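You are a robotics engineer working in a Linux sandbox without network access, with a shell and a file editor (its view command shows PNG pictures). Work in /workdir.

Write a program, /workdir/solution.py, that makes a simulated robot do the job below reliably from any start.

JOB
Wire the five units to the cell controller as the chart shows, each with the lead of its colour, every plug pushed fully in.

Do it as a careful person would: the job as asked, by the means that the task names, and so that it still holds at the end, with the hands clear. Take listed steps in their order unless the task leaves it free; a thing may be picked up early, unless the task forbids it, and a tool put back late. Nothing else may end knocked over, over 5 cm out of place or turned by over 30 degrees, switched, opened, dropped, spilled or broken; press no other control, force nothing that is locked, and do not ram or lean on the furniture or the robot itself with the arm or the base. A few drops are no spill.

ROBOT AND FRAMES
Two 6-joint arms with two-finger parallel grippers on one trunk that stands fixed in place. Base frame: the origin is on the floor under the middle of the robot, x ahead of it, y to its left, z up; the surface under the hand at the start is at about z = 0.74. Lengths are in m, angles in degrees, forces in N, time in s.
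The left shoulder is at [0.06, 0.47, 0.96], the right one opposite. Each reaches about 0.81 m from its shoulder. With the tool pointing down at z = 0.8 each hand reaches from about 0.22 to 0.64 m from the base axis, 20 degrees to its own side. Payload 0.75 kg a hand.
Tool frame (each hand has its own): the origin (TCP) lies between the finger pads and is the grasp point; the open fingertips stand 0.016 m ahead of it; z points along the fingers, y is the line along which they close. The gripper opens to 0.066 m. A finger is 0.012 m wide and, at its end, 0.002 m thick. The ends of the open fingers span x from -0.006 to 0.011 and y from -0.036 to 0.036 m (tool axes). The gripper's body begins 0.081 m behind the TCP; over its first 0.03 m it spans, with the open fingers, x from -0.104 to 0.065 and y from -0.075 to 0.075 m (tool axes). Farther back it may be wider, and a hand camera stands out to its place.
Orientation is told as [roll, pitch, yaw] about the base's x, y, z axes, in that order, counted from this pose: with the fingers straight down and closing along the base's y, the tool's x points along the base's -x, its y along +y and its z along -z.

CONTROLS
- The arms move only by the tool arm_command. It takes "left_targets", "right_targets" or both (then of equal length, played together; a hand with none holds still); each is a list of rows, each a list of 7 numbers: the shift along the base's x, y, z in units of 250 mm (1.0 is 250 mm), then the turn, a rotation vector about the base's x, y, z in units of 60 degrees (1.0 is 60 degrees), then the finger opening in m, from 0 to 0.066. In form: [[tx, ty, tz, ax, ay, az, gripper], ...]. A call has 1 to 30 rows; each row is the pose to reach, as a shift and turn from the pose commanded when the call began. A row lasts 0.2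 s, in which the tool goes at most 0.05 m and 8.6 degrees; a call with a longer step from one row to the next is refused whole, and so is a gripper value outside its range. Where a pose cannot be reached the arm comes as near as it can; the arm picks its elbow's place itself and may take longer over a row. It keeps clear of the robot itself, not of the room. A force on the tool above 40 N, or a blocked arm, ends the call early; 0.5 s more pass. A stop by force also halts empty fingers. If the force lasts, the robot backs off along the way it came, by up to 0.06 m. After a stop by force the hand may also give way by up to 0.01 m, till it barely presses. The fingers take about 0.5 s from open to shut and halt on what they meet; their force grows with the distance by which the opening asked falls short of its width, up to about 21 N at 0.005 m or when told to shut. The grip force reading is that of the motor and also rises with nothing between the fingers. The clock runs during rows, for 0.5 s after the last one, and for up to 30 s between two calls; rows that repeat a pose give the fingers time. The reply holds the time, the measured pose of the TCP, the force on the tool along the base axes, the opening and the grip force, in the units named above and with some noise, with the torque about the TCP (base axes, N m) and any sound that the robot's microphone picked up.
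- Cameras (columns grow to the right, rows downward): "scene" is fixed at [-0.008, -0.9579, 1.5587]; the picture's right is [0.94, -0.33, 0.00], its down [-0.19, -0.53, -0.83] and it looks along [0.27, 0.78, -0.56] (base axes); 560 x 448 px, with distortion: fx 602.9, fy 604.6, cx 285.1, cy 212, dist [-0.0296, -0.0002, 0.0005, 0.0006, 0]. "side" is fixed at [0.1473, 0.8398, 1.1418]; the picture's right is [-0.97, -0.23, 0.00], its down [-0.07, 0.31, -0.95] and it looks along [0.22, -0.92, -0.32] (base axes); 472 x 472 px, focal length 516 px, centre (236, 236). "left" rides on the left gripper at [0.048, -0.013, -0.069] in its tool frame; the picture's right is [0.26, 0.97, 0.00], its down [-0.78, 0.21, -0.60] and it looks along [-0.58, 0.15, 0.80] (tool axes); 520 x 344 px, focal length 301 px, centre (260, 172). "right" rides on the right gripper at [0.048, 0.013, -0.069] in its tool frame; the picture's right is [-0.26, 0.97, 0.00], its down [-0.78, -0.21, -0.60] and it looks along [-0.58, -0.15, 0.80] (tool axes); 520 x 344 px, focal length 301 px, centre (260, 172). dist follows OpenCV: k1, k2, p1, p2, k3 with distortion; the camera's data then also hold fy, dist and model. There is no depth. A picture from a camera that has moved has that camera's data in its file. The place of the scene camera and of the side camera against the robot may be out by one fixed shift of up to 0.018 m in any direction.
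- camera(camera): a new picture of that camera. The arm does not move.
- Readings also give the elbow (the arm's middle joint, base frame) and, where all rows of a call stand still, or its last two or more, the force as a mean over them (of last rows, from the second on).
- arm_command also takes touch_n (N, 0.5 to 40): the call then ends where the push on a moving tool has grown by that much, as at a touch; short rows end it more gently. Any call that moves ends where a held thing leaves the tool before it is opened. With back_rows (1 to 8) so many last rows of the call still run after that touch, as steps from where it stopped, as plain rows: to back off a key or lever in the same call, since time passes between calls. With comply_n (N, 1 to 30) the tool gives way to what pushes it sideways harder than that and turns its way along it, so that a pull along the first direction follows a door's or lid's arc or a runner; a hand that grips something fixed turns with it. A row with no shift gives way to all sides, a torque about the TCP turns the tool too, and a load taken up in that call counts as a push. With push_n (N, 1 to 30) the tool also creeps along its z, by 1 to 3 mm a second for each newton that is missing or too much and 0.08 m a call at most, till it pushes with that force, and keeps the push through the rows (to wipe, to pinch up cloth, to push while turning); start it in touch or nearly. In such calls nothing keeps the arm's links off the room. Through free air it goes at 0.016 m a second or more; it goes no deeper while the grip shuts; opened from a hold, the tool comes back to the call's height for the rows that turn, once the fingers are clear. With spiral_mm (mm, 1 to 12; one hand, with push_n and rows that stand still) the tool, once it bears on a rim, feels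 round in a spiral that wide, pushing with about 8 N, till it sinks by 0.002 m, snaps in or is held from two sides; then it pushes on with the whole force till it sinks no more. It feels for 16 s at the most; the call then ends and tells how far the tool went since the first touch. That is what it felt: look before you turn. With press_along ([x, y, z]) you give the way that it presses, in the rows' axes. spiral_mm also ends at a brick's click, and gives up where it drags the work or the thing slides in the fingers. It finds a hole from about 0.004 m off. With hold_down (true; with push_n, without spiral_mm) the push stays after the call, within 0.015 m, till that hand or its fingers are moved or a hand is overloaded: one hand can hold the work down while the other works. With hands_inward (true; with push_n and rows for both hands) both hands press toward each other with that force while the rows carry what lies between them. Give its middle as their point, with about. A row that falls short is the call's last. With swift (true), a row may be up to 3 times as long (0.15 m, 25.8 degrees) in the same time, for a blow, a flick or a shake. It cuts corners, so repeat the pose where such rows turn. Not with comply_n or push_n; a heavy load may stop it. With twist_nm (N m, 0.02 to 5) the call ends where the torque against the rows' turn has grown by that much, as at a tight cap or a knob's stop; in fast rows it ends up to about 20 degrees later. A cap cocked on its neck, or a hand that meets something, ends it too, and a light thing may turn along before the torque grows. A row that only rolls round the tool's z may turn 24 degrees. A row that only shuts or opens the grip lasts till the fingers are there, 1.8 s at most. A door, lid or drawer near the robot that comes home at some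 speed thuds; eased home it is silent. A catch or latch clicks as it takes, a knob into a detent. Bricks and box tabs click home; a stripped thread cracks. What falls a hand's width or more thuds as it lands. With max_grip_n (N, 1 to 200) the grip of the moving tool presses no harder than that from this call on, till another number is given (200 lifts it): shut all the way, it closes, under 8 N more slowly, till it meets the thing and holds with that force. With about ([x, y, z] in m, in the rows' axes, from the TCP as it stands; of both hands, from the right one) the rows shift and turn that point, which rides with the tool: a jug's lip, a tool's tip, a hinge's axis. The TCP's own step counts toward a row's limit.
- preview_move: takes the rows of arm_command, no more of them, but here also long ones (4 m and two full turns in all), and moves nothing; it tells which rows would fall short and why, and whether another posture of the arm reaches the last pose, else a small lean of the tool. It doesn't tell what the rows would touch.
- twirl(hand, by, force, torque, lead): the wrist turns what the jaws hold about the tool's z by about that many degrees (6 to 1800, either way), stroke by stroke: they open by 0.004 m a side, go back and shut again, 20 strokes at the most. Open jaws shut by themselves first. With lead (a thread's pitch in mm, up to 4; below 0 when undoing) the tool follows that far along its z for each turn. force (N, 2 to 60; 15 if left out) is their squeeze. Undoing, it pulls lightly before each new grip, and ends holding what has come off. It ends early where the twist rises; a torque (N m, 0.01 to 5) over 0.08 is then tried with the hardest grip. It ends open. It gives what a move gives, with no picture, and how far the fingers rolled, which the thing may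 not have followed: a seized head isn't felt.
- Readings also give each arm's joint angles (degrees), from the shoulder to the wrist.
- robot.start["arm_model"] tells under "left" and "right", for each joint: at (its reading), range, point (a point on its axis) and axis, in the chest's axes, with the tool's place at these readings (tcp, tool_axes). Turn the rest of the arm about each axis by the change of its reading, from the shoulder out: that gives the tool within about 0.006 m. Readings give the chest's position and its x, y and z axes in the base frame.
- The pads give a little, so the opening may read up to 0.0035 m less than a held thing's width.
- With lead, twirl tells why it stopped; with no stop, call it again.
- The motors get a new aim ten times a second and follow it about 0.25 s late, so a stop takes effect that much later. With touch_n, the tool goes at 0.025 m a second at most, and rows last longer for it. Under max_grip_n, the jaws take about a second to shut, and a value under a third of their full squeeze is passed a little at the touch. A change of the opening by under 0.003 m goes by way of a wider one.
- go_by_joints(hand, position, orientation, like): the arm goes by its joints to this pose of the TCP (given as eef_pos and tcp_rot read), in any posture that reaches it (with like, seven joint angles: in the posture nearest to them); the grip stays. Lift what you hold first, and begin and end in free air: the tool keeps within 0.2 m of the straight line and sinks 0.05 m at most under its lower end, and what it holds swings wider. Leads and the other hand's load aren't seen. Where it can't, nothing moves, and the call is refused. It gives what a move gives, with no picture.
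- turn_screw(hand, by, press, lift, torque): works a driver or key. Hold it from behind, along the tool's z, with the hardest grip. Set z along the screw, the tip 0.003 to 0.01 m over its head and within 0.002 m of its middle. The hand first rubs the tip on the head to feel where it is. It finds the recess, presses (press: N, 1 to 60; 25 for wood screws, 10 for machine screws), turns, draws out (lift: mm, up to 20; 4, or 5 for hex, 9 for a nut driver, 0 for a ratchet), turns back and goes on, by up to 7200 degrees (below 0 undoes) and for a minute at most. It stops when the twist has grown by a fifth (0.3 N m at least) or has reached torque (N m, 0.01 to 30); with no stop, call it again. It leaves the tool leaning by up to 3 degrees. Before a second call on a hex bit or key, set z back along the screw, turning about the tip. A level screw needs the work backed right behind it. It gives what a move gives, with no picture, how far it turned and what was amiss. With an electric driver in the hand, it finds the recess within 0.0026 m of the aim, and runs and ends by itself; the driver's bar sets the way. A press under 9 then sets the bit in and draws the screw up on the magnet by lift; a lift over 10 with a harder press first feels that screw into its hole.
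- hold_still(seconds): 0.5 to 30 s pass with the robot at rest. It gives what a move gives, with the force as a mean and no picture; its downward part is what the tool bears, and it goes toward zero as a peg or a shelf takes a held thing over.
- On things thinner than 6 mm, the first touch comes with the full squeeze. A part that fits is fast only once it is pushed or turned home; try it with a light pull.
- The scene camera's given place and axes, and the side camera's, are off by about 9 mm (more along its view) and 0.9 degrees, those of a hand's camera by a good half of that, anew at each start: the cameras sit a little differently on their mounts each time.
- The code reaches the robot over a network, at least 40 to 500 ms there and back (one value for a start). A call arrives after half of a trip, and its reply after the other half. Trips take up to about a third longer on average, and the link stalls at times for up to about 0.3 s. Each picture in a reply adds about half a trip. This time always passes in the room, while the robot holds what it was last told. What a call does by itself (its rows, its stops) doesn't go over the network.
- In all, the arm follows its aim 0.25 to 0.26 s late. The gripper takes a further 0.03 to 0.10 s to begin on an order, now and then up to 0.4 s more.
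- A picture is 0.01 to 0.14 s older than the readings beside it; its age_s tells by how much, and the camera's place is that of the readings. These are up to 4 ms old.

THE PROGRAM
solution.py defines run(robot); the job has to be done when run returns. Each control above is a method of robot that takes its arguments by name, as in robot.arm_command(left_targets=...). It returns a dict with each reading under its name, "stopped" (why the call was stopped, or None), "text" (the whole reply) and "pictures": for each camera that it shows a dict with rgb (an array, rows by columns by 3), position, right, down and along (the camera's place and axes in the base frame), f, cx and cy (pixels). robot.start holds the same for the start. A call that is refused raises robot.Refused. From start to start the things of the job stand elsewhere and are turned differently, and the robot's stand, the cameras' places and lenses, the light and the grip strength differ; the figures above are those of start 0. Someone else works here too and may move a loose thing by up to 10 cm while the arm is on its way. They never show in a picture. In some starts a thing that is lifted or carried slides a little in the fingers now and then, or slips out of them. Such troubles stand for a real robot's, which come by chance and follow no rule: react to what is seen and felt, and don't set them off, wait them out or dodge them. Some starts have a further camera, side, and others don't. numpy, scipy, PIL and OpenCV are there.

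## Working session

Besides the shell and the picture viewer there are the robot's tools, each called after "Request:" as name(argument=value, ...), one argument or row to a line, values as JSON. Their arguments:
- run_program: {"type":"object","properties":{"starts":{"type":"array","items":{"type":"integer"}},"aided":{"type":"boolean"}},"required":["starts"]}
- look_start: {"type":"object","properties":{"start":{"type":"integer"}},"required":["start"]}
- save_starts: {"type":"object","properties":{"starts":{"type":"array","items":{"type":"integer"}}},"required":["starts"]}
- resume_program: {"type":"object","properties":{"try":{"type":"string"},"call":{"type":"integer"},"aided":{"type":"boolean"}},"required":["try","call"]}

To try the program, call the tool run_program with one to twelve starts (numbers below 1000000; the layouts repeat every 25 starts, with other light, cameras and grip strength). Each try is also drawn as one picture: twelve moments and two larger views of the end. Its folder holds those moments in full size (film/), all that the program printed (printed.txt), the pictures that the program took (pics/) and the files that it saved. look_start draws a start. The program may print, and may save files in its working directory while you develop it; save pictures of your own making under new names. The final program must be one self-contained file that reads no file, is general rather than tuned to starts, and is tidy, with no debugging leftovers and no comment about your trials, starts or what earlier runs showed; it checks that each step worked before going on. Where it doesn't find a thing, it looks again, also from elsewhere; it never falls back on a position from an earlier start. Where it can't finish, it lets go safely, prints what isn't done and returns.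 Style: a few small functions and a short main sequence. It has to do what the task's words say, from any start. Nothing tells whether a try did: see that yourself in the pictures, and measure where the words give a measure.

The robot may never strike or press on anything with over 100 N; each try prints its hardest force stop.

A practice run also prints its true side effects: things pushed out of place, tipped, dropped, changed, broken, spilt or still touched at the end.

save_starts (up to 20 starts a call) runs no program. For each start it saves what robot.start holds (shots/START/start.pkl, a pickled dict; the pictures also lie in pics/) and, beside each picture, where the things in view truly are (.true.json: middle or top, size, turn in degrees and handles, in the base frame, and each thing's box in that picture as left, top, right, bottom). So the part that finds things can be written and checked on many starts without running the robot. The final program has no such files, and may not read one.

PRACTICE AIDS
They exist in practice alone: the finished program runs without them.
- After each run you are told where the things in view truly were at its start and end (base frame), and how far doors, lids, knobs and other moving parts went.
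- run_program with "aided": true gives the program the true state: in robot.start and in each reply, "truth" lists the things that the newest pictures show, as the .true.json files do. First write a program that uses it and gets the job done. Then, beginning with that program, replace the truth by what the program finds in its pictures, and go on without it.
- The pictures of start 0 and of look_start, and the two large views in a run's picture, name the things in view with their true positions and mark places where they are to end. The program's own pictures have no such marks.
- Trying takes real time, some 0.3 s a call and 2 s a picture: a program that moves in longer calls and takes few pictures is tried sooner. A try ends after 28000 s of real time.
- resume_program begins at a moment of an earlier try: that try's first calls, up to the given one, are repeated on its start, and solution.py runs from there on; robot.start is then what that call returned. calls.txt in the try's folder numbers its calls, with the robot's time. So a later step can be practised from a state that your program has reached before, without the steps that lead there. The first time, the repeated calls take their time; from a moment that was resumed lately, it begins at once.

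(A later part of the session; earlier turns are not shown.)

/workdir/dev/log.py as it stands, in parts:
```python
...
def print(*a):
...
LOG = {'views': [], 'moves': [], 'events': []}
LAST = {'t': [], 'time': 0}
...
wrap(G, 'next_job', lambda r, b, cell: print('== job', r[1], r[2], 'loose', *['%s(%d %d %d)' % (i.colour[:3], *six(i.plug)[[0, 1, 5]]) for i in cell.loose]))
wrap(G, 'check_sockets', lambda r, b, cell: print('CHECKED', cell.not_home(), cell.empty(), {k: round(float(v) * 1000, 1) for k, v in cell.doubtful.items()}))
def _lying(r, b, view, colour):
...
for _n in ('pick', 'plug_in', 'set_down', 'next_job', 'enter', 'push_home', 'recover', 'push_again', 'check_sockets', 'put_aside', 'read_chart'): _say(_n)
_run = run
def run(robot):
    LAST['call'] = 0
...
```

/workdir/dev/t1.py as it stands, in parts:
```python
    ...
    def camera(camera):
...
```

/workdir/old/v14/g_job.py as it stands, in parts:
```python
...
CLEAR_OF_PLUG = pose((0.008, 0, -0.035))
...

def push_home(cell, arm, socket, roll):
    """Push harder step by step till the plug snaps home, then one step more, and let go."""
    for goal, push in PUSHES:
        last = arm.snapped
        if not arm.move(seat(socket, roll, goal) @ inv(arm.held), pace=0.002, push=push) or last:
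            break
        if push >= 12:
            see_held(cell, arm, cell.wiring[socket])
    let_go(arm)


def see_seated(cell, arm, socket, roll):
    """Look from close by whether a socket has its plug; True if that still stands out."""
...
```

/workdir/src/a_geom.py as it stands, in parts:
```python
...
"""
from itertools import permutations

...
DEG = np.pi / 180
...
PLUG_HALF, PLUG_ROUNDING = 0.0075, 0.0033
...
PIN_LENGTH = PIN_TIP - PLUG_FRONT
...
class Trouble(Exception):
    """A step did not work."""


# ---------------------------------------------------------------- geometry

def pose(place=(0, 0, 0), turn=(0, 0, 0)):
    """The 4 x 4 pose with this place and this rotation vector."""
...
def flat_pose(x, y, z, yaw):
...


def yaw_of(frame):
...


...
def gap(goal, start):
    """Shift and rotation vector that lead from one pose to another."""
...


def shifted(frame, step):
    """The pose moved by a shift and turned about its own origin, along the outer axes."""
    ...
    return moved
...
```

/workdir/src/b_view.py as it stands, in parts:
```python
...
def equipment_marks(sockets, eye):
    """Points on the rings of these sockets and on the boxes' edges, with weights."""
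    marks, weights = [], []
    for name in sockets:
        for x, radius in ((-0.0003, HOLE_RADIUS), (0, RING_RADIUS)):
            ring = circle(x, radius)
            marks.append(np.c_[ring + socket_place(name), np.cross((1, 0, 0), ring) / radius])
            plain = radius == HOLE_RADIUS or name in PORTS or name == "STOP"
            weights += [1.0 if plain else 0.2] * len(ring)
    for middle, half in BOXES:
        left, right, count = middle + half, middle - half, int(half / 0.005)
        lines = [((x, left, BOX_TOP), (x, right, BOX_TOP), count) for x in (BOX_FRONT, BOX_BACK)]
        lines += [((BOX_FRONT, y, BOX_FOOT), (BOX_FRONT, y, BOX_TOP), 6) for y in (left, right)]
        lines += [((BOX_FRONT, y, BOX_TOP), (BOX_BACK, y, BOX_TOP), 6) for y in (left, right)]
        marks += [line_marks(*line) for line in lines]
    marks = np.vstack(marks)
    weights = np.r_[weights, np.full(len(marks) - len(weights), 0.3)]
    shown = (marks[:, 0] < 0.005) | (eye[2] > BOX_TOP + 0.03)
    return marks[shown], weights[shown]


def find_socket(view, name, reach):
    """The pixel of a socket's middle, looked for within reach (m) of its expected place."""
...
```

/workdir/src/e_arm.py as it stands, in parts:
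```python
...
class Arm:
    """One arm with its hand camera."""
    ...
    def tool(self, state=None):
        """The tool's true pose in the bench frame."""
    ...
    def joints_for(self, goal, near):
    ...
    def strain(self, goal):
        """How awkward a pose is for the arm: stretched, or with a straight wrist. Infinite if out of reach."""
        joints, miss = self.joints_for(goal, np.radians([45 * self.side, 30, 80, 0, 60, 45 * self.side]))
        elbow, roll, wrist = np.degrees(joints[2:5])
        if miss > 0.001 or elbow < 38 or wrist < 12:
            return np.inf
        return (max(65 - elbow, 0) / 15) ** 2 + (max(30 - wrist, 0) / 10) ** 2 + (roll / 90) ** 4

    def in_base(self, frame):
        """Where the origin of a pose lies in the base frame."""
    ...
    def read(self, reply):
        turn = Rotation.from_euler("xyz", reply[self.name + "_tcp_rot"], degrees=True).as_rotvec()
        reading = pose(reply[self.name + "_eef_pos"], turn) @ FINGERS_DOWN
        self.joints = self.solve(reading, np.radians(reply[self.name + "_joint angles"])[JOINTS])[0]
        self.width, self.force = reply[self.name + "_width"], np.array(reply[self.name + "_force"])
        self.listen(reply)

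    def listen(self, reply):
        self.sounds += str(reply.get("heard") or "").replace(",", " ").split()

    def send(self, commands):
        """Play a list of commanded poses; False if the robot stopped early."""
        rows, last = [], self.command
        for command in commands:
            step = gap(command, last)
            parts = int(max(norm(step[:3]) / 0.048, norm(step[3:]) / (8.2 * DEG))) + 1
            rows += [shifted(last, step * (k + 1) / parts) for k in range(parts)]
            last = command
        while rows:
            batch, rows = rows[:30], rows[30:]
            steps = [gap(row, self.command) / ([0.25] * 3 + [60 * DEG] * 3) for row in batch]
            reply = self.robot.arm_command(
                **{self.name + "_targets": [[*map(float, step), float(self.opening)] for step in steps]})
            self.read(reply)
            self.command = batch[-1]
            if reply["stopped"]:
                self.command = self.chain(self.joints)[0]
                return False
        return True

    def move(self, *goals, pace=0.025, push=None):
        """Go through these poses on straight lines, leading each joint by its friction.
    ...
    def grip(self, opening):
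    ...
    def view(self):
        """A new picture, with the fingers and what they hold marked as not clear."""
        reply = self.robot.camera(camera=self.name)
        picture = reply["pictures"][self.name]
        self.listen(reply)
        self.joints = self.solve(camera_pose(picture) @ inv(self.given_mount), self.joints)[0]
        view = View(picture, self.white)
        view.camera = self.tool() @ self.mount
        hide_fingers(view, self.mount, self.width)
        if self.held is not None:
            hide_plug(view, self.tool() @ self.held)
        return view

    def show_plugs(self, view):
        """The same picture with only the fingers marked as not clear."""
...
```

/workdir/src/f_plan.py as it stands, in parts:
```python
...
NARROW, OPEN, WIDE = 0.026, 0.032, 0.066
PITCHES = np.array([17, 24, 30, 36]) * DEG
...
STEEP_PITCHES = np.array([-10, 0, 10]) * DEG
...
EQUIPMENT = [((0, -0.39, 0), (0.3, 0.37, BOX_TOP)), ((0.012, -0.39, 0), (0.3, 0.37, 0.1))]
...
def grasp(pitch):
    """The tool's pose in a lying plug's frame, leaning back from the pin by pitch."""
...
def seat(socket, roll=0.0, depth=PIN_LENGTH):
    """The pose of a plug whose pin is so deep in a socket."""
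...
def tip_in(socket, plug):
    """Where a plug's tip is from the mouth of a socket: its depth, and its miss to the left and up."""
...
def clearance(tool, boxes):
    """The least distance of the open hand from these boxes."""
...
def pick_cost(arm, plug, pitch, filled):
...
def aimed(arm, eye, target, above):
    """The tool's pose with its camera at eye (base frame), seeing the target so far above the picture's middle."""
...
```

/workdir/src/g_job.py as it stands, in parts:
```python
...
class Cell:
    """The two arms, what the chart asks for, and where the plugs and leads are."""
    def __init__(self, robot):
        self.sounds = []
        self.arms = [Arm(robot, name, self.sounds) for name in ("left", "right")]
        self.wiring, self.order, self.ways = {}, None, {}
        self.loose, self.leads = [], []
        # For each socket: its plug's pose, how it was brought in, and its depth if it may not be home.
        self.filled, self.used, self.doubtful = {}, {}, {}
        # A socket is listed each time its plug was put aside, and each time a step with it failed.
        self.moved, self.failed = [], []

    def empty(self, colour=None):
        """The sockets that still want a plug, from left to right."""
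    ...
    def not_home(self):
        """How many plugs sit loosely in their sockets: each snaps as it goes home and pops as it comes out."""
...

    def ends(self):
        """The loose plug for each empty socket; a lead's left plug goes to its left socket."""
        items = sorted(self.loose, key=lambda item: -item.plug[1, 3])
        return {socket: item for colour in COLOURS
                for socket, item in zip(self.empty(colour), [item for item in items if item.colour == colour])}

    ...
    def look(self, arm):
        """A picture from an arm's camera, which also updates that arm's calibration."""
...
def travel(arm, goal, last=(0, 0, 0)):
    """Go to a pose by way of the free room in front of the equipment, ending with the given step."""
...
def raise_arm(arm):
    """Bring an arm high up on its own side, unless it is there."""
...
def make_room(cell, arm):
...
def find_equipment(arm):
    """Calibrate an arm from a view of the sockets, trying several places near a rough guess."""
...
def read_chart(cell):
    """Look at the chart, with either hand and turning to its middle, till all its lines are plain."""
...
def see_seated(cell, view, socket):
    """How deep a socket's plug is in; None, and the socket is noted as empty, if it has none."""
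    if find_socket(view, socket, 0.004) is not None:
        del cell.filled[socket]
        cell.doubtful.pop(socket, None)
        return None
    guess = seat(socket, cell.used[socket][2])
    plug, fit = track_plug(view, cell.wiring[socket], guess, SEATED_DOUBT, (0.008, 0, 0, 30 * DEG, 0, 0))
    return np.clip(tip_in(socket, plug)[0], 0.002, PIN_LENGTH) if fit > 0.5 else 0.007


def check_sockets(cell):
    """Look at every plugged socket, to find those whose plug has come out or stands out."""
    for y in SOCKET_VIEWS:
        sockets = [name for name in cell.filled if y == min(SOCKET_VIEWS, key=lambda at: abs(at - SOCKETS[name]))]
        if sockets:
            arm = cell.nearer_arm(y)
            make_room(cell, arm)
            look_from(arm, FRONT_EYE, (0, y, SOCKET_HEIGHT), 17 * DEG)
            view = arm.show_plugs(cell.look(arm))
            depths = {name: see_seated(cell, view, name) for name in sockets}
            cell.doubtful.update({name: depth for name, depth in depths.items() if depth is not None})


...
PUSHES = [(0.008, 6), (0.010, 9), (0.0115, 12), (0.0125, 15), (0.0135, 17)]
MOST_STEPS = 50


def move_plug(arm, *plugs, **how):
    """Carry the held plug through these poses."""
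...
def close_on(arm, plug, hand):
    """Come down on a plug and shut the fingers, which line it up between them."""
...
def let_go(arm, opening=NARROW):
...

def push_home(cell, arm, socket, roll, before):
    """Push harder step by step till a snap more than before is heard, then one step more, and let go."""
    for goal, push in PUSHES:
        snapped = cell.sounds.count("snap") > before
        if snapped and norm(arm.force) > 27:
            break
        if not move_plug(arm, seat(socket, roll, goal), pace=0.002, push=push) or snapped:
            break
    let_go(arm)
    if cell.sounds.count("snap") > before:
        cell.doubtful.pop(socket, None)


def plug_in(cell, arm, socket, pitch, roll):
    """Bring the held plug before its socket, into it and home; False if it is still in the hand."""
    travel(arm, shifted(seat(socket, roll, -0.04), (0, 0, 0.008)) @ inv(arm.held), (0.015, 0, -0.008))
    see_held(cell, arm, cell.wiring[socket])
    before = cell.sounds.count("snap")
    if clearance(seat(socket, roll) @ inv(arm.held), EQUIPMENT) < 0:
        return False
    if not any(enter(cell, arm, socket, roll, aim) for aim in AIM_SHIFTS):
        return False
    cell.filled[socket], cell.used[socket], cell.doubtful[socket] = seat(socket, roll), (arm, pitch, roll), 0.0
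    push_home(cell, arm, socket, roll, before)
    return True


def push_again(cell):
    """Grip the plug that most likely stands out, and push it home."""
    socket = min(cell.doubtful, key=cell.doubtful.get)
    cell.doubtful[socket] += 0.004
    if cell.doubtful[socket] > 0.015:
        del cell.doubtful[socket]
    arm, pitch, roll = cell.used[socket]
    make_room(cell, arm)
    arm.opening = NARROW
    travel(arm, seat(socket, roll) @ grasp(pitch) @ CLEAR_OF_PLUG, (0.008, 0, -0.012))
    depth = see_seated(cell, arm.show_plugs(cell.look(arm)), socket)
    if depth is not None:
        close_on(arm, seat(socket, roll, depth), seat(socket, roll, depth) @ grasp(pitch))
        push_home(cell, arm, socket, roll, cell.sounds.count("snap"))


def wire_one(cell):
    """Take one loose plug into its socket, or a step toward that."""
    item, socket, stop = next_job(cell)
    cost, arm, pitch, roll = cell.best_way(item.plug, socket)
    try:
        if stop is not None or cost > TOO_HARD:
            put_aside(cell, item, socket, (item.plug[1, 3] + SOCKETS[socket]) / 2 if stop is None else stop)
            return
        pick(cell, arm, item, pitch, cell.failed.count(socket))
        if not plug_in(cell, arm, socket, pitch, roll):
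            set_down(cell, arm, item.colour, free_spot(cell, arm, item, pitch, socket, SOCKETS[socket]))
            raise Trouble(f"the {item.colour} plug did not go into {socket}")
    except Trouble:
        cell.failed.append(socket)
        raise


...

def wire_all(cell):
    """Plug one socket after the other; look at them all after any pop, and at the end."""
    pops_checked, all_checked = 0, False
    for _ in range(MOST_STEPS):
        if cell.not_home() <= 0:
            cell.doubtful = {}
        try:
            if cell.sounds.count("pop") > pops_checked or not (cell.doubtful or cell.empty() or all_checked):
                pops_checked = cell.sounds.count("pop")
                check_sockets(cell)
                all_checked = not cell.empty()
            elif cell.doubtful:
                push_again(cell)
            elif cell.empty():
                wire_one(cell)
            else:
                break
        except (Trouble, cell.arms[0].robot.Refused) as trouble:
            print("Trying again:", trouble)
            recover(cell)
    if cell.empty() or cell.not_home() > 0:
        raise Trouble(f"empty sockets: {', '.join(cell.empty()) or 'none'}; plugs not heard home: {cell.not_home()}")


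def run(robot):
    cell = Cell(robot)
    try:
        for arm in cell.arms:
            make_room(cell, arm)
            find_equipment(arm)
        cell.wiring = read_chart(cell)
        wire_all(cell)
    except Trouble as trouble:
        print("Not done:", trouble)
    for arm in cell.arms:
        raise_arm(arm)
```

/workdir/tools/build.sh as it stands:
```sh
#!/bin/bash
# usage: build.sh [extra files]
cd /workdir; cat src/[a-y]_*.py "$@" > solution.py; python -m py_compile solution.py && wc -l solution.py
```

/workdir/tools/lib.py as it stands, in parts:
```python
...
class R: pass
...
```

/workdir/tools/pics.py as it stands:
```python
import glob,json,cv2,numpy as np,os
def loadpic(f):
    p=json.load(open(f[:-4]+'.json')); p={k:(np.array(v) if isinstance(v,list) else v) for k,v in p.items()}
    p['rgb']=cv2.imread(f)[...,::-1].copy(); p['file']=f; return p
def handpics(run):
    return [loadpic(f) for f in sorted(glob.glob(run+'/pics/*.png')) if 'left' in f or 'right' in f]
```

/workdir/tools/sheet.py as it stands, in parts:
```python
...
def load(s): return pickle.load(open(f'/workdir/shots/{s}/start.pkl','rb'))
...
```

```bash
cd /workdir; python - <<'E'
import pickle
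log=pickle.load(open('runs/015_start0/log.pkl','rb'))
for x in log['views'][-1]['truth']: print(x)
last={}
for e in log['views']:
    for x in e['truth']:
        if x['name'].endswith('plug') and x['centre'][0]>0.472:
            k=(x['name'],round(x['centre'][1],1))
            v=(x['centre'],x['yaw'],x['tilt'])
            if 'green' in x['name'] and last.get(k)!=v: print(e['n'],e['call'],x['name'],v)
            last[k]=v
E
```

```text
{'name': 'blue lead', 'centre': [0.365, -0.027, 0.757], 'corners': [[0.328, 0.053, 0.748], [0.335, -0.1, 0.75], [0.459, -0.17, 0.78], [0.459, 0.105, 0.781]], 'top_z': 0.781}
{'name': 'blue plug', 'centre': [0.48, 0.105, 0.781], 'size': [0.015, 0.015, 0.048], 'yaw': -90.0, 'tilt': 92, 'foot_top_z': [0.773, 0.79]}
{'name': 'blue plug', 'centre': [0.48, -0.17, 0.781], 'size': [0.015, 0.015, 0.048], 'yaw': -90.0, 'tilt': 93, 'foot_top_z': [0.772, 0.79]}
{'name': 'red lead', 'centre': [0.355, 0.244, 0.756], 'corners': [[0.3, 0.289, 0.742], [0.289, 0.19, 0.747], [0.459, 0.155, 0.78], [0.459, 0.351, 0.779]], 'top_z': 0.78}
{'name': 'red plug', 'centre': [0.48, 0.35, 0.781], 'size': [0.015, 0.015, 0.048], 'yaw': -91.0, 'tilt': 94, 'foot_top_z': [0.772, 0.79]}
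{'name': 'red plug', 'centre': [0.48, 0.155, 0.781], 'size': [0.015, 0.015, 0.048], 'yaw': -90.0, 'tilt': 93, 'foot_top_z': [0.772, 0.79]}
{'name': 'black lead', 'centre': [0.38, -0.166, 0.758], 'corners': [[0.406, -0.018, 0.767], [0.367, -0.29, 0.748], [0.459, -0.32, 0.782], [0.459, 0.005, 0.781]], 'top_z': 0.782}
{'name': 'black plug', 'centre': [0.481, 0.005, 0.781], 'size': [0.015, 0.015, 0.048], 'yaw': -90.0, 'tilt': 92, 'foot_top_z': [0.772, 0.791]}
{'name': 'black plug', 'centre': [0.481, -0.32, 0.782], 'size': [0.015, 0.015, 0.048], 'yaw': -90.0, 'tilt': 91, 'foot_top_z': [0.773, 0.79]}
{'name': 'yellow lead', 'centre': [0.356, 0.167, 0.756], 'corners': [[0.294, 0.231, 0.743], [0.311, 0.12, 0.743], [0.459, 0.056, 0.78], [0.459, 0.245, 0.78]], 'top_z': 0.78}
{'name': 'yellow plug', 'centre': [0.48, 0.245, 0.781], 'size': [0.015, 0.015, 0.048], 'yaw': -90.0, 'tilt': 92, 'foot_top_z': [0.773, 0.79]}
{'name': 'yellow plug', 'centre': [0.48, 0.055, 0.781], 'size': [0.015, 0.015, 0.048], 'yaw': -90.0, 'tilt': 92, 'foot_top_z': [0.771, 0.792]}
{'name': 'green lead', 'centre': [0.355, -0.186, 0.752], 'corners': [[0.288, -0.16, 0.742], [0.293, -0.243, 0.742], [0.457, -0.245, 0.779], [0.459, -0.095, 0.781]], 'top_z': 0.781}
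{'name': 'green plug', 'centre': [0.48, -0.095, 0.781], 'size': [0.015, 0.015, 0.048], 'yaw': -90.0, 'tilt': 92, 'foot_top_z': [0.773, 0.79]}
{'name': 'green plug', 'centre': [0.479, -0.245, 0.781], 'size': [0.015, 0.015, 0.048], 'yaw': -90.0, 'tilt': 94, 'foot_top_z': [0.772, 0.79]}
{'name': 'wiring chart', 'centre': [0.722, -0.021, 0.873], 'size': [0.42, 0.193, 0.265], 'yaw': -94.0, 'tilt': 0, 'foot_top_z': [0.74, 1.005]}
57 207 green plug ([0.475, -0.245, 0.781], -89.0, 93)
58 215 green plug ([0.48, -0.245, 0.781], -90.0, 93)
60 221 green plug ([0.48, -0.246, 0.781], -88.0, 92)
61 227 green plug ([0.479, -0.245, 0.781], -90.0, 94)
65 237 green plug ([0.475, -0.095, 0.781], -89.0, 92)
66 245 green plug ([0.48, -0.095, 0.781], -90.0, 92)
```

```bash
cd /workdir; cat tools/p1.py | head -50; cat tools/lib.py; python - <<'E'
import pickle
s=pickle.load(open('shots/0/start.pkl','rb'))
print(s['arm_model']['left']['range'], s['arm_model']['right']['range'])
E
ls shots
```

```text
exec(open('tools/lib.py').read())
LAY=pickle.load(open('view/lay.pkl','rb'))
W={'SUPPLY':'red','24 V':'red','STOP':'yellow','IN 2':'yellow','DOOR':'blue','IN 1':'blue','LAMP':'green','OUT 3':'green','HORN':'black','OUT 1':'black'}
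L=lambda c:{'black':'K'}.get(c,c[0].upper())
for s in range(25):
    plugs={}
    for c in COLOURS:
        ps=sorted([p for cc,p in LAY[s][1] if cc==c],key=lambda p:-p[1,3]); ss=sorted([k for k in W if W[k]==c],key=lambda k:-SOCKETS[k])
        plugs.update(zip(ss,ps))
    t0=time.time(); order=lead_order(W,plugs); t0=time.time()-t0; settled=[]; out=[]
    nm=lambda s:L(W[s])+('1' if SOCKETS[s]>min(SOCKETS[k] for k in W if W[k]==W[s]) else '2')
    while plugs:
        k,y=next_move(W,order,plugs,settled)
        if y is None: del plugs[k]; out.append(nm(k))
        else: out.append(nm(k)+'(%d>%d)'%(plugs[k][1,3]*1000,y*1000)); plugs[k]=flat_pose(-.17,y,PLUG_HALF,0); settled.append(k)
    print(s,''.join(map(L,order)),"%.1fs"%t0,len(out),' '.join(out))
import sys,pickle,time,json,glob,os; sys.path.insert(0,'tools')
from mont import mont
from pics import *
exec(''.join(open(f).read() for f in sorted(glob.glob('src/[a-y]_*.py'))))
np.set_printoptions(precision=1,suppress=True,linewidth=200)
class R: pass
def show(v,k=1):
    im=np.clip(v.rgb[...,::-1]*130*(.6+.4*v.clear[...,None])+30*(1-v.clear[...,None])*[1,0,0],0,255).astype('u1')
    return cv2.resize(im,None,fx=k,fy=k,interpolation=cv2.INTER_CUBIC) if k!=1 else np.ascontiguousarray(im)
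def dots(im,px,k=1,c=(255,0,255),r=1):
    for u in px:
        if np.abs(u).max()<5000: cv2.circle(im,tuple((((u+.5)*k-.5)*16).round().astype(int).tolist()),r*16,c,-1,cv2.LINE_AA,4)
def drawplug(im,v,p,k=1,c=(255,255,0)):
    f=inv(v.camera)@p; dots(im,v.pixels(plug_outline(v,f)[0],f),k,c); dots(im,v.pixels(np.array([[PIN_TIP,0,0]]),f),k,(0,0,255),2)
[[-175.0, 175.0], [-104.0, 70.0], [0.0, 0.0], [2.0, 178.0], [-175.0, 175.0], [-105.0, 126.0], [-175.0, 175.0]] [[-175.0, 175.0], [-104.0, 70.0], [0.0, 0.0], [2.0, 178.0], [-175.0, 175.0], [-105.0, 126.0], [-175.0, 175.0]]
0
1
10
11
12
13
14
15
16
17
18
19
2
20
21
22
23
24
3
4
5
6
7
8
9
```

```bash
cd /workdir; cat > tools/h1.py <<'E'
exec(open('tools/lib.py').read())
r=R(); r.start=pickle.load(open('shots/0/start.pkl','rb'))
arms=[Arm(r,n,[]) for n in ('left','right')]
for a in arms: a.state[:2]=(0.495,0.03)
LAY=pickle.load(open('view/lay.pkl','rb'))
ys=np.array([yaw_of(p)/DEG for s in range(25) for c,p in LAY[s][1]]); print(np.percentile(ys,[0,5,50,95,100]))
xs=np.array([p[0,3] for s in range(25) for c,p in LAY[s][1]]); print(np.percentile(xs*1000,[0,5,50,95,100]))
def path_ok(arm,goal):
    start=aimed(arm,(0.28,0.25,1.13),np.array((-0.09,0.2*arm.side,0)),14*DEG)
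    q=arm.joints_for(start,np.radians([45*arm.side,30,80,0,60,45*arm.side]))[0]
    step=gap(goal,start); worst=0
    for k in range(30):
        q,m=arm.joints_for(shifted(start,step*(k+1)/30),q); worst=max(worst,m)
    return worst
for x,y in [(-.06,0),(-.12,0),(-.2,0),(-.06,.25),(-.12,.25),(-.2,.25),(-.03,.1),(-.12,-.35)]:
    out=[]
    for yaw in range(-180,180,30):
        p=flat_pose(x,y,PLUG_HALF,yaw*DEG)
        c,i,pt=min((pick_cost(a,p,pt,{}),i,pt) for i,a in enumerate(arms) for pt in (*PITCHES,*STEEP_PITCHES))
        out.append('%4d:%4.1f%s%3d%s'%(yaw,c,'lr'[i],pt/DEG,'!' if path_ok(arms[i],p@grasp(pt))>.001 else ' '))
    print(x,y,*out)
E
python tools/h1.py
```

```text
[-41. -30.  -3.  32.  48.]
[-201. -144.  -76.  -30.  -21.]
-0.06 0 -180: infl-10  -150: 6.2l-10  -120: 7.1r-10   -90: 8.0l  0   -60: 0.0l 24   -30: 0.0l 24     0: 0.0l 24    30: 0.1r 24    60: 0.0r 24    90: 6.9l  0   120: 5.1l-10   150: infl-10!
-0.12 0 -180: 1.2l 10  -150: 0.3l 17  -120: 0.0l 24   -90: 0.0l 24   -60: 0.2l 17   -30: 0.0l 24     0: 0.0l 24    30: 0.0r 24    60: 0.0r 24    90: 0.0r 24   120: 0.3r 24   150: infl-10!
-0.2 0 -180: 0.0l 24  -150: 0.0l 24  -120: 0.0l 24   -90: 0.2l 17   -60: 0.2l 17   -30: 0.9l 10     0: 1.0l 10    30: 0.3l 17    60: 0.0l 24    90: 0.0r 24   120: 0.0r 24   150: 0.1r 24 
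-0.06 0.25 -180: infl-10  -150: 5.1l-10  -120: 5.1l-10   -90: 5.8l  0   -60: 0.5l 17   -30: 0.9l 10     0: 0.8l 17    30: 0.0l 24    60: 0.0l 24    90: 5.8l  0   120: 5.1l-10   150: infl-10!
-0.12 0.25 -180: 0.0l 24  -150: 0.2l 17  -120: 0.0l 24   -90: 0.1l 24   -60: 1.1l 10   -30: 1.5l 10     0: 1.1l 10    30: 0.1l 24    60: 0.0l 24    90: 0.0l 24   120: 0.0l 24   150: infl-10!
-0.2 0.25 -180: 0.0l 24  -150: 0.0l 24  -120: 0.1l 24   -90: 0.7l 24   -60: 2.6l  0   -30: 2.6l  0     0: 2.1l 10    30: 0.4l 17    60: 0.0l 24    90: 0.0l 24   120: 0.0l 24   150: infl-10!
-0.03 0.1 -180: infl-10  -150: 5.5l-10  -120: infl-10   -90: infl-10   -60: infl-10   -30: 0.7l 24     0: 0.0l 24    30: 0.1l 24    60: infl-10    90: infl-10   120: infl-10   150: infl-10!
-0.12 -0.35 -180: 6.0r-10  -150: 6.5r-10  -120: 0.0r 24   -90: 0.0r 24   -60: 0.0r 24   -30: 0.2r 24     0: 1.5r 10    30: 1.8r 10    60: 1.3r 10    90: 0.1r 24   120: 0.0r 24   150: 0.2r 17 
```

```bash
cd /workdir; mkdir -p old/v15; cp src/* old/v15/; python - <<'E'
import re
def sub(f,a,b):
    s=open(f).read(); assert s.count(a)==1,(f,a,s.count(a)); open(f,'w').write(s.replace(a,b))
sub('src/e_arm.py',"np.radians([45 * self.side, 30, 80, 0, 60, 45 * self.side])","np.radians([45, 30, 80, 0, 60, 45])")
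g='src/g_job.py'
sub(g,'''        # For each socket: its plug's pose, how it was brought in, and its depth if it may not be home.
        self.filled, self.used, self.doubtful = {}, {}, {}
        # A socket is listed each time its plug was put aside, and each time a step with it failed.
        self.moved, self.failed = [], []
''','''        # For each plugged socket: its plug's pose, how that was brought in, and how deep it is.
        self.filled, self.used, self.depths = {}, {}, {}
        # A socket is listed each time its plug was put aside, a step with it failed, or it was pushed again.
        self.moved, self.failed, self.pushed = [], [], []
''')
sub(g,'''    def ends(self):''','''    def doubtful(self):
        """The sockets whose plugs should get another push, the likeliest to stand out first."""
        depths = {name: self.depths[name] + 0.002 * self.pushed.count(name) for name in self.filled}
        enough = PIN_LENGTH + 0.001 if self.not_home() > 0 else HOME_DEPTH
        return sorted((name for name in depths if depths[name] < enough), key=depths.get)

    def ends(self):''')
sub(g,'''    """How deep a socket's plug is in; None, and the socket is noted as empty, if it has none."""
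    if find_socket(view, socket, 0.004) is not None:
        del cell.filled[socket]
        cell.doubtful.pop(socket, None)
        return None
''','''    """Note how deep a socket's plug is in, or that the socket is empty."""
    if find_socket(view, socket, 0.004) is not None:
        del cell.filled[socket]
        return
''')
sub(g,'''    return np.clip(tip_in(socket, plug)[0], 0.002, PIN_LENGTH) if fit > 0.5 else 0.007
''','''    cell.depths[socket] = np.clip(tip_in(socket, plug)[0], 0.002, PIN_LENGTH) if fit > 0.5 else 0.008
''')
sub(g,'''            depths = {name: see_seated(cell, view, name) for name in sockets}
            cell.doubtful.update({name: depth for name, depth in depths.items() if depth is not None})
''','''            for name in sockets:
                see_seated(cell, view, name)
''')
sub(g,'''def push_home(cell, arm, socket, roll, before):
    """Push harder step by step till a snap more than before is heard, then one step more, and let go."""
    for goal, push in PUSHES:
        snapped = cell.sounds.count("snap") > before
        if snapped and norm(arm.force) > 27:
            break
        if not move_plug(arm, seat(socket, roll, goal), pace=0.002, push=push) or snapped:
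            break
    let_go(arm)
    if cell.sounds.count("snap") > before:
        cell.doubtful.pop(socket, None)
''','''def push_home(cell, arm, socket, roll):
    """Push harder step by step till the plug has snapped in and the push is firm, and let go."""
    before = cell.not_home()
    for index, (goal, push) in enumerate(PUSHES):
        snapped = cell.not_home() < max(before, 1) and index > 1
        if snapped and norm(arm.force) > 27:
            break
        if not move_plug(arm, seat(socket, roll, goal), pace=0.002, push=push) or snapped:
            break
    let_go(arm)
    cell.depths[socket] = PIN_LENGTH if cell.not_home() < max(before, 1) else 0.004
''')
E
```

```text
(no output)
```

```bash
cd /workdir; python - <<'E'
def sub(f,a,b):
    s=open(f).read(); assert s.count(a)==1,(f,a,s.count(a)); open(f,'w').write(s.replace(a,b))
g='src/g_job.py'
sub(g,'''    before = cell.sounds.count("snap")
    if clearance''','''    if clearance''')
sub(g,'''    cell.filled[socket], cell.used[socket], cell.doubtful[socket] = seat(socket, roll), (arm, pitch, roll), 0.0
    push_home(cell, arm, socket, roll, before)
''','''    cell.filled[socket], cell.used[socket], cell.depths[socket] = seat(socket, roll), (arm, pitch, roll), 0.0
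    push_home(cell, arm, socket, roll)
''')
s=open(g).read()
a=s.index('def push_again'); b=s.index('def wire_one')
s=s[:a]+'''def push_again(cell, socket):
    """Grip a plug that may stand out of its socket, and push it home."""
    cell.pushed.append(socket)
    arm, pitch, roll = cell.used[socket]
    make_room(cell, arm)
    arm.opening = NARROW
    travel(arm, seat(socket, roll) @ grasp(pitch) @ CLEAR_OF_PLUG, (0.008, 0, -0.012))
    see_seated(cell, arm.show_plugs(cell.look(arm)), socket)
    if socket in cell.filled:
        plug = seat(socket, roll, cell.depths[socket])
        close_on(arm, plug, plug @ grasp(pitch))
        push_home(cell, arm, socket, roll)


'''+s[b:]
a=s.index('def wire_all')
s=s[:a]+'''def wire_all(cell):
    """Plug one socket after the other; look at them all after any pop, and when nothing is left to do."""
    pops_checked, all_checked = 0, False
    for _ in range(MOST_STEPS):
        try:
            if cell.sounds.count("pop") > pops_checked or not (cell.doubtful() or cell.empty() or all_checked):
                pops_checked = cell.sounds.count("pop")
                check_sockets(cell)
                all_checked = True
            elif cell.doubtful():
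                all_checked = False
                push_again(cell, cell.doubtful()[0])
            elif cell.empty():
                all_checked = False
                wire_one(cell)
            else:
                break
        except FAULTS as trouble:
            print("Trying again:", trouble)
            recover(cell)
    unwired = cell.empty() + [name for name in cell.filled if cell.depths[name] < HOME_DEPTH]
    if unwired:
        raise Trouble(f"no plug is fully in at {', '.join(unwired)}")


def run(robot):
    cell = Cell(robot)
    try:
        for arm in cell.arms:
            make_room(cell, arm)
            find_equipment(arm)
        cell.wiring = read_chart(cell)
        wire_all(cell)
    except FAULTS as trouble:
        print("Not done:", trouble)
    for arm in cell.arms:
        with suppress(*FAULTS):
            raise_arm(arm)
'''
open(g,'w').write(s)
sub(g,"MOST_STEPS = 50\n","HOME_DEPTH, MOST_STEPS = 0.0087, 50\n")
sub('src/a_geom.py',"from itertools","from contextlib import suppress\nfrom itertools")
sub('src/a_geom.py','''    """A step did not work."""
''','''    """A step did not work."""


# A fit to a picture that shows nothing of its model ends in one of the other errors.
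FAULTS = (Trouble, ValueError, IndexError, cv2.error)
''')
e='src/e_arm.py'
sub(e,'''    def listen(self, reply):
        self.sounds += str(reply.get("heard") or "").replace(",", " ").split()
''','''    def call(self, control, **arguments):
        """Use one of the robot's controls, and note what was heard."""
        try:
            reply = control(**arguments)
        except self.robot.Refused as refusal:
            raise Trouble(refusal) from refusal
        self.sounds += str(reply.get("heard") or "").replace(",", " ").split()
        return reply
''')
sub(e,'''np.array(reply[self.name + "_force"])
        self.listen(reply)
''','''np.array(reply[self.name + "_force"])
''')
sub(e,'''            reply = self.robot.arm_command(
                **{self.name + "_targets": [[*map(float, step), float(self.opening)] for step in steps]})
''','''            targets = [[*map(float, step), float(self.opening)] for step in steps]
            reply = self.call(self.robot.arm_command, **{self.name + "_targets": targets})
''')
sub(e,'''        reply = self.robot.camera(camera=self.name)
        picture = reply["pictures"][self.name]
        self.listen(reply)
''','''        picture = self.call(self.robot.camera, camera=self.name)["pictures"][self.name]
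''')
l='dev/log.py'
sub(l,"cell.doubtful.items()","cell.depths.items()")
sub(l,"_run = run\n",'''PROBE = False
def _probe(arm, tag):
    if not PROBE: return
    r = arm.robot.camera(camera=arm.name); LOG['views'].append(dict(n=len(LOG['views']), arm=arm.name, call=LAST.get('call'), white=arm.white, camera=arm.tool() @ arm.mount, mount=arm.mount, width=arm.width, held=arm.held, focal=r['pictures'][arm.name]['f'], centre=np.array([259.5, 171.5]), seen=[], plugs=[], state=arm.state, joints=arm.joints, truth=LAST['t']))
    at = arm.in_base(arm.tool())
    t = sorted((t for t in LAST['t'] if t['name'].endswith(' plug')), key=lambda t: norm(np.array(t['centre']) - at))
    if t: print('   probe', tag, t[0]['centre'], t[0]['yaw'], t[0]['tilt'])
def let_go(arm, opening=NARROW):
    high = arm.tool()[0, 3] > -0.03 and arm.tool()[2, 3] > 0.03
    if high: _probe(arm, 'pushed')
    arm.move(arm.tool(), push=0)
    if high: _probe(arm, 'relaxed')
    arm.grip(opening)
    if high: _probe(arm, 'opened')
    arm.held = None
    arm.move(arm.tool() @ CLEAR_OF_PLUG, pace=0.012)
    if high: _probe(arm, 'away')
PROBE = True
_tb = recover
def recover(cell):
    print('   ' + traceback.format_exc()[-600:].replace('\\n', '\\n   ')); _tb(cell)
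_run = run
''')
E
tools/build.sh dev/log.py; python tools/h1.py | cut -c1-230
```

```text
1482 solution.py
[-41. -30.  -3.  32.  48.]
[-201. -144.  -76.  -30.  -21.]
-0.06 0 -180: infl-10  -150: 6.2l-10  -120: 7.1r-10   -90: 8.0l  0   -60: 0.0l 24   -30: 0.0l 24     0: 0.0l 24    30: 0.1r 24    60: 0.0r 24    90: 6.9l  0   120: 5.1l-10   150: infl-10!
-0.12 0 -180: 1.2l 10  -150: 0.3l 17  -120: 0.0l 24   -90: 0.0l 24   -60: 0.2l 17   -30: 0.0l 24     0: 0.0l 24    30: 0.0r 24    60: 0.0r 24    90: 0.0r 24   120: 0.3r 24   150: infl-10!
-0.2 0 -180: 0.0l 24  -150: 0.0l 24  -120: 0.0l 24   -90: 0.2l 17   -60: 0.2l 17   -30: 0.9l 10     0: 1.0l 10    30: 0.3l 17    60: 0.0l 24    90: 0.0r 24   120: 0.0r 24   150: 0.1r 24 
-0.06 0.25 -180: infl-10  -150: 5.1l-10  -120: 5.1l-10   -90: 5.8l  0   -60: 0.5l 17   -30: 0.9l 10     0: 0.8l 17    30: 0.0l 24    60: 0.0l 24    90: 5.8l  0   120: 5.1l-10   150: infl-10!
-0.12 0.25 -180: 0.0l 24  -150: 0.2l 17  -120: 0.0l 24   -90: 0.1l 24   -60: 1.1l 10   -30: 1.5l 10     0: 1.1l 10    30: 0.1l 24    60: 0.0l 24    90: 0.0l 24   120: 0.0l 24   150: infl-10!
-0.2 0.25 -180: 0.0l 24  -150: 0.0l 24  -120: 0.1l 24   -90: 0.7l 24   -60: 2.6l  0   -30: 2.6l  0     0: 2.1l 10    30: 0.4l 17    60: 0.0l 24    90: 0.0l 24   120: 0.0l 24   150: infl-10!
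-0.03 0.1 -180: infl-10  -150: 5.5l-10  -120: infl-10   -90: infl-10   -60: infl-10   -30: 0.7l 24     0: 0.0l 24    30: 0.1l 24    60: infl-10    90: infl-10   120: infl-10   150: infl-10!
-0.12 -0.35 -180: 0.0r 24  -150: 6.5r-10  -120: 0.0r 24   -90: 0.0r 24   -60: 0.0r 24   -30: 0.2r 24     0: 1.5r 10    30: 1.8r 10    60: 1.3r 10    90: 0.1r 24   120: 0.0r 24   150: 0.2r 17 
```

```bash
cd /workdir; cat > /tmp/x.py <<'E'
exec(open('tools/h1.py').read().split('for x,y in')[0])
for a in arms:
  for yaw in (-150,-120,-60,0,60,120,150,180):
    p=flat_pose(-.12,0,PLUG_HALF,yaw*DEG)@grasp(10*DEG)
    q,m=a.joints_for(p,np.radians([45,30,80,0,60,45])); print(a.name,yaw,q/DEG,round(m,4),clearance(p,EQUIPMENT))
E
python /tmp/x.py
```

```text
[-41. -30.  -3.  32.  48.]
[-201. -144.  -76.  -30.  -21.]
left -150 [  51.2   53.6   63.    10.8   65.4 -103.6] 0.0 0.018117121177691473
left -120 [ 51.4  50.4  69.5  11.1  57.  -74.5] 0.0 0.017876622296904232
left -60 [54.1 47.  76.4  1.4 46.7 -6.9] 0.0 0.02100331200589838
left 0 [ 57.2  49.4  71.6 -10.3  54.1  62.8] 0.0 0.039910434579462584
left 60 [ 57.3  55.7  58.7  -9.4  70.5 120.8] 0.0 0.02100331200589838
left 120 [ 54.7  60.1  49.8  -0.9  80.1 174.9] 0.0 0.017876622296904232
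left 150 [ 53.1  59.4  51.2   4.   78.6 175. ] 0.0941 0.018117121177691473
left 180 [  51.8   56.9   56.2    8.2   73.2 -131. ] 0.0 0.04565705516147424
right -150 [ 57.3  70.    9.4   2.   99.  175. ] 0.1425 0.018117121177691473
right -120 [ 58.   70.    2.   -0.5 104.8 175. ] 0.0753 0.017876622296904232
right -60 [ 60.4  70.   20.5  -8.6  90.  120.7] 0.0512 0.02100331200589838
right 0 [60.4 61.  47.9 -9.4 66.4 63.8] 0.0 0.039910434579462584
right 60 [57.7 57.  56.   0.5 57.  -2.6] 0.0 0.02100331200589838
right 120 [ 55.1  61.7  46.6   9.7  67.8 -68.3] 0.0 0.017876622296904232
right 150 [ 54.8  67.4  34.9  10.1  78.7 -97.3] 0.0 0.018117121177691473
right 180 [  55.3   70.    18.3    8.2   91.7 -124.9] 0.063 0.04565705516147424
```

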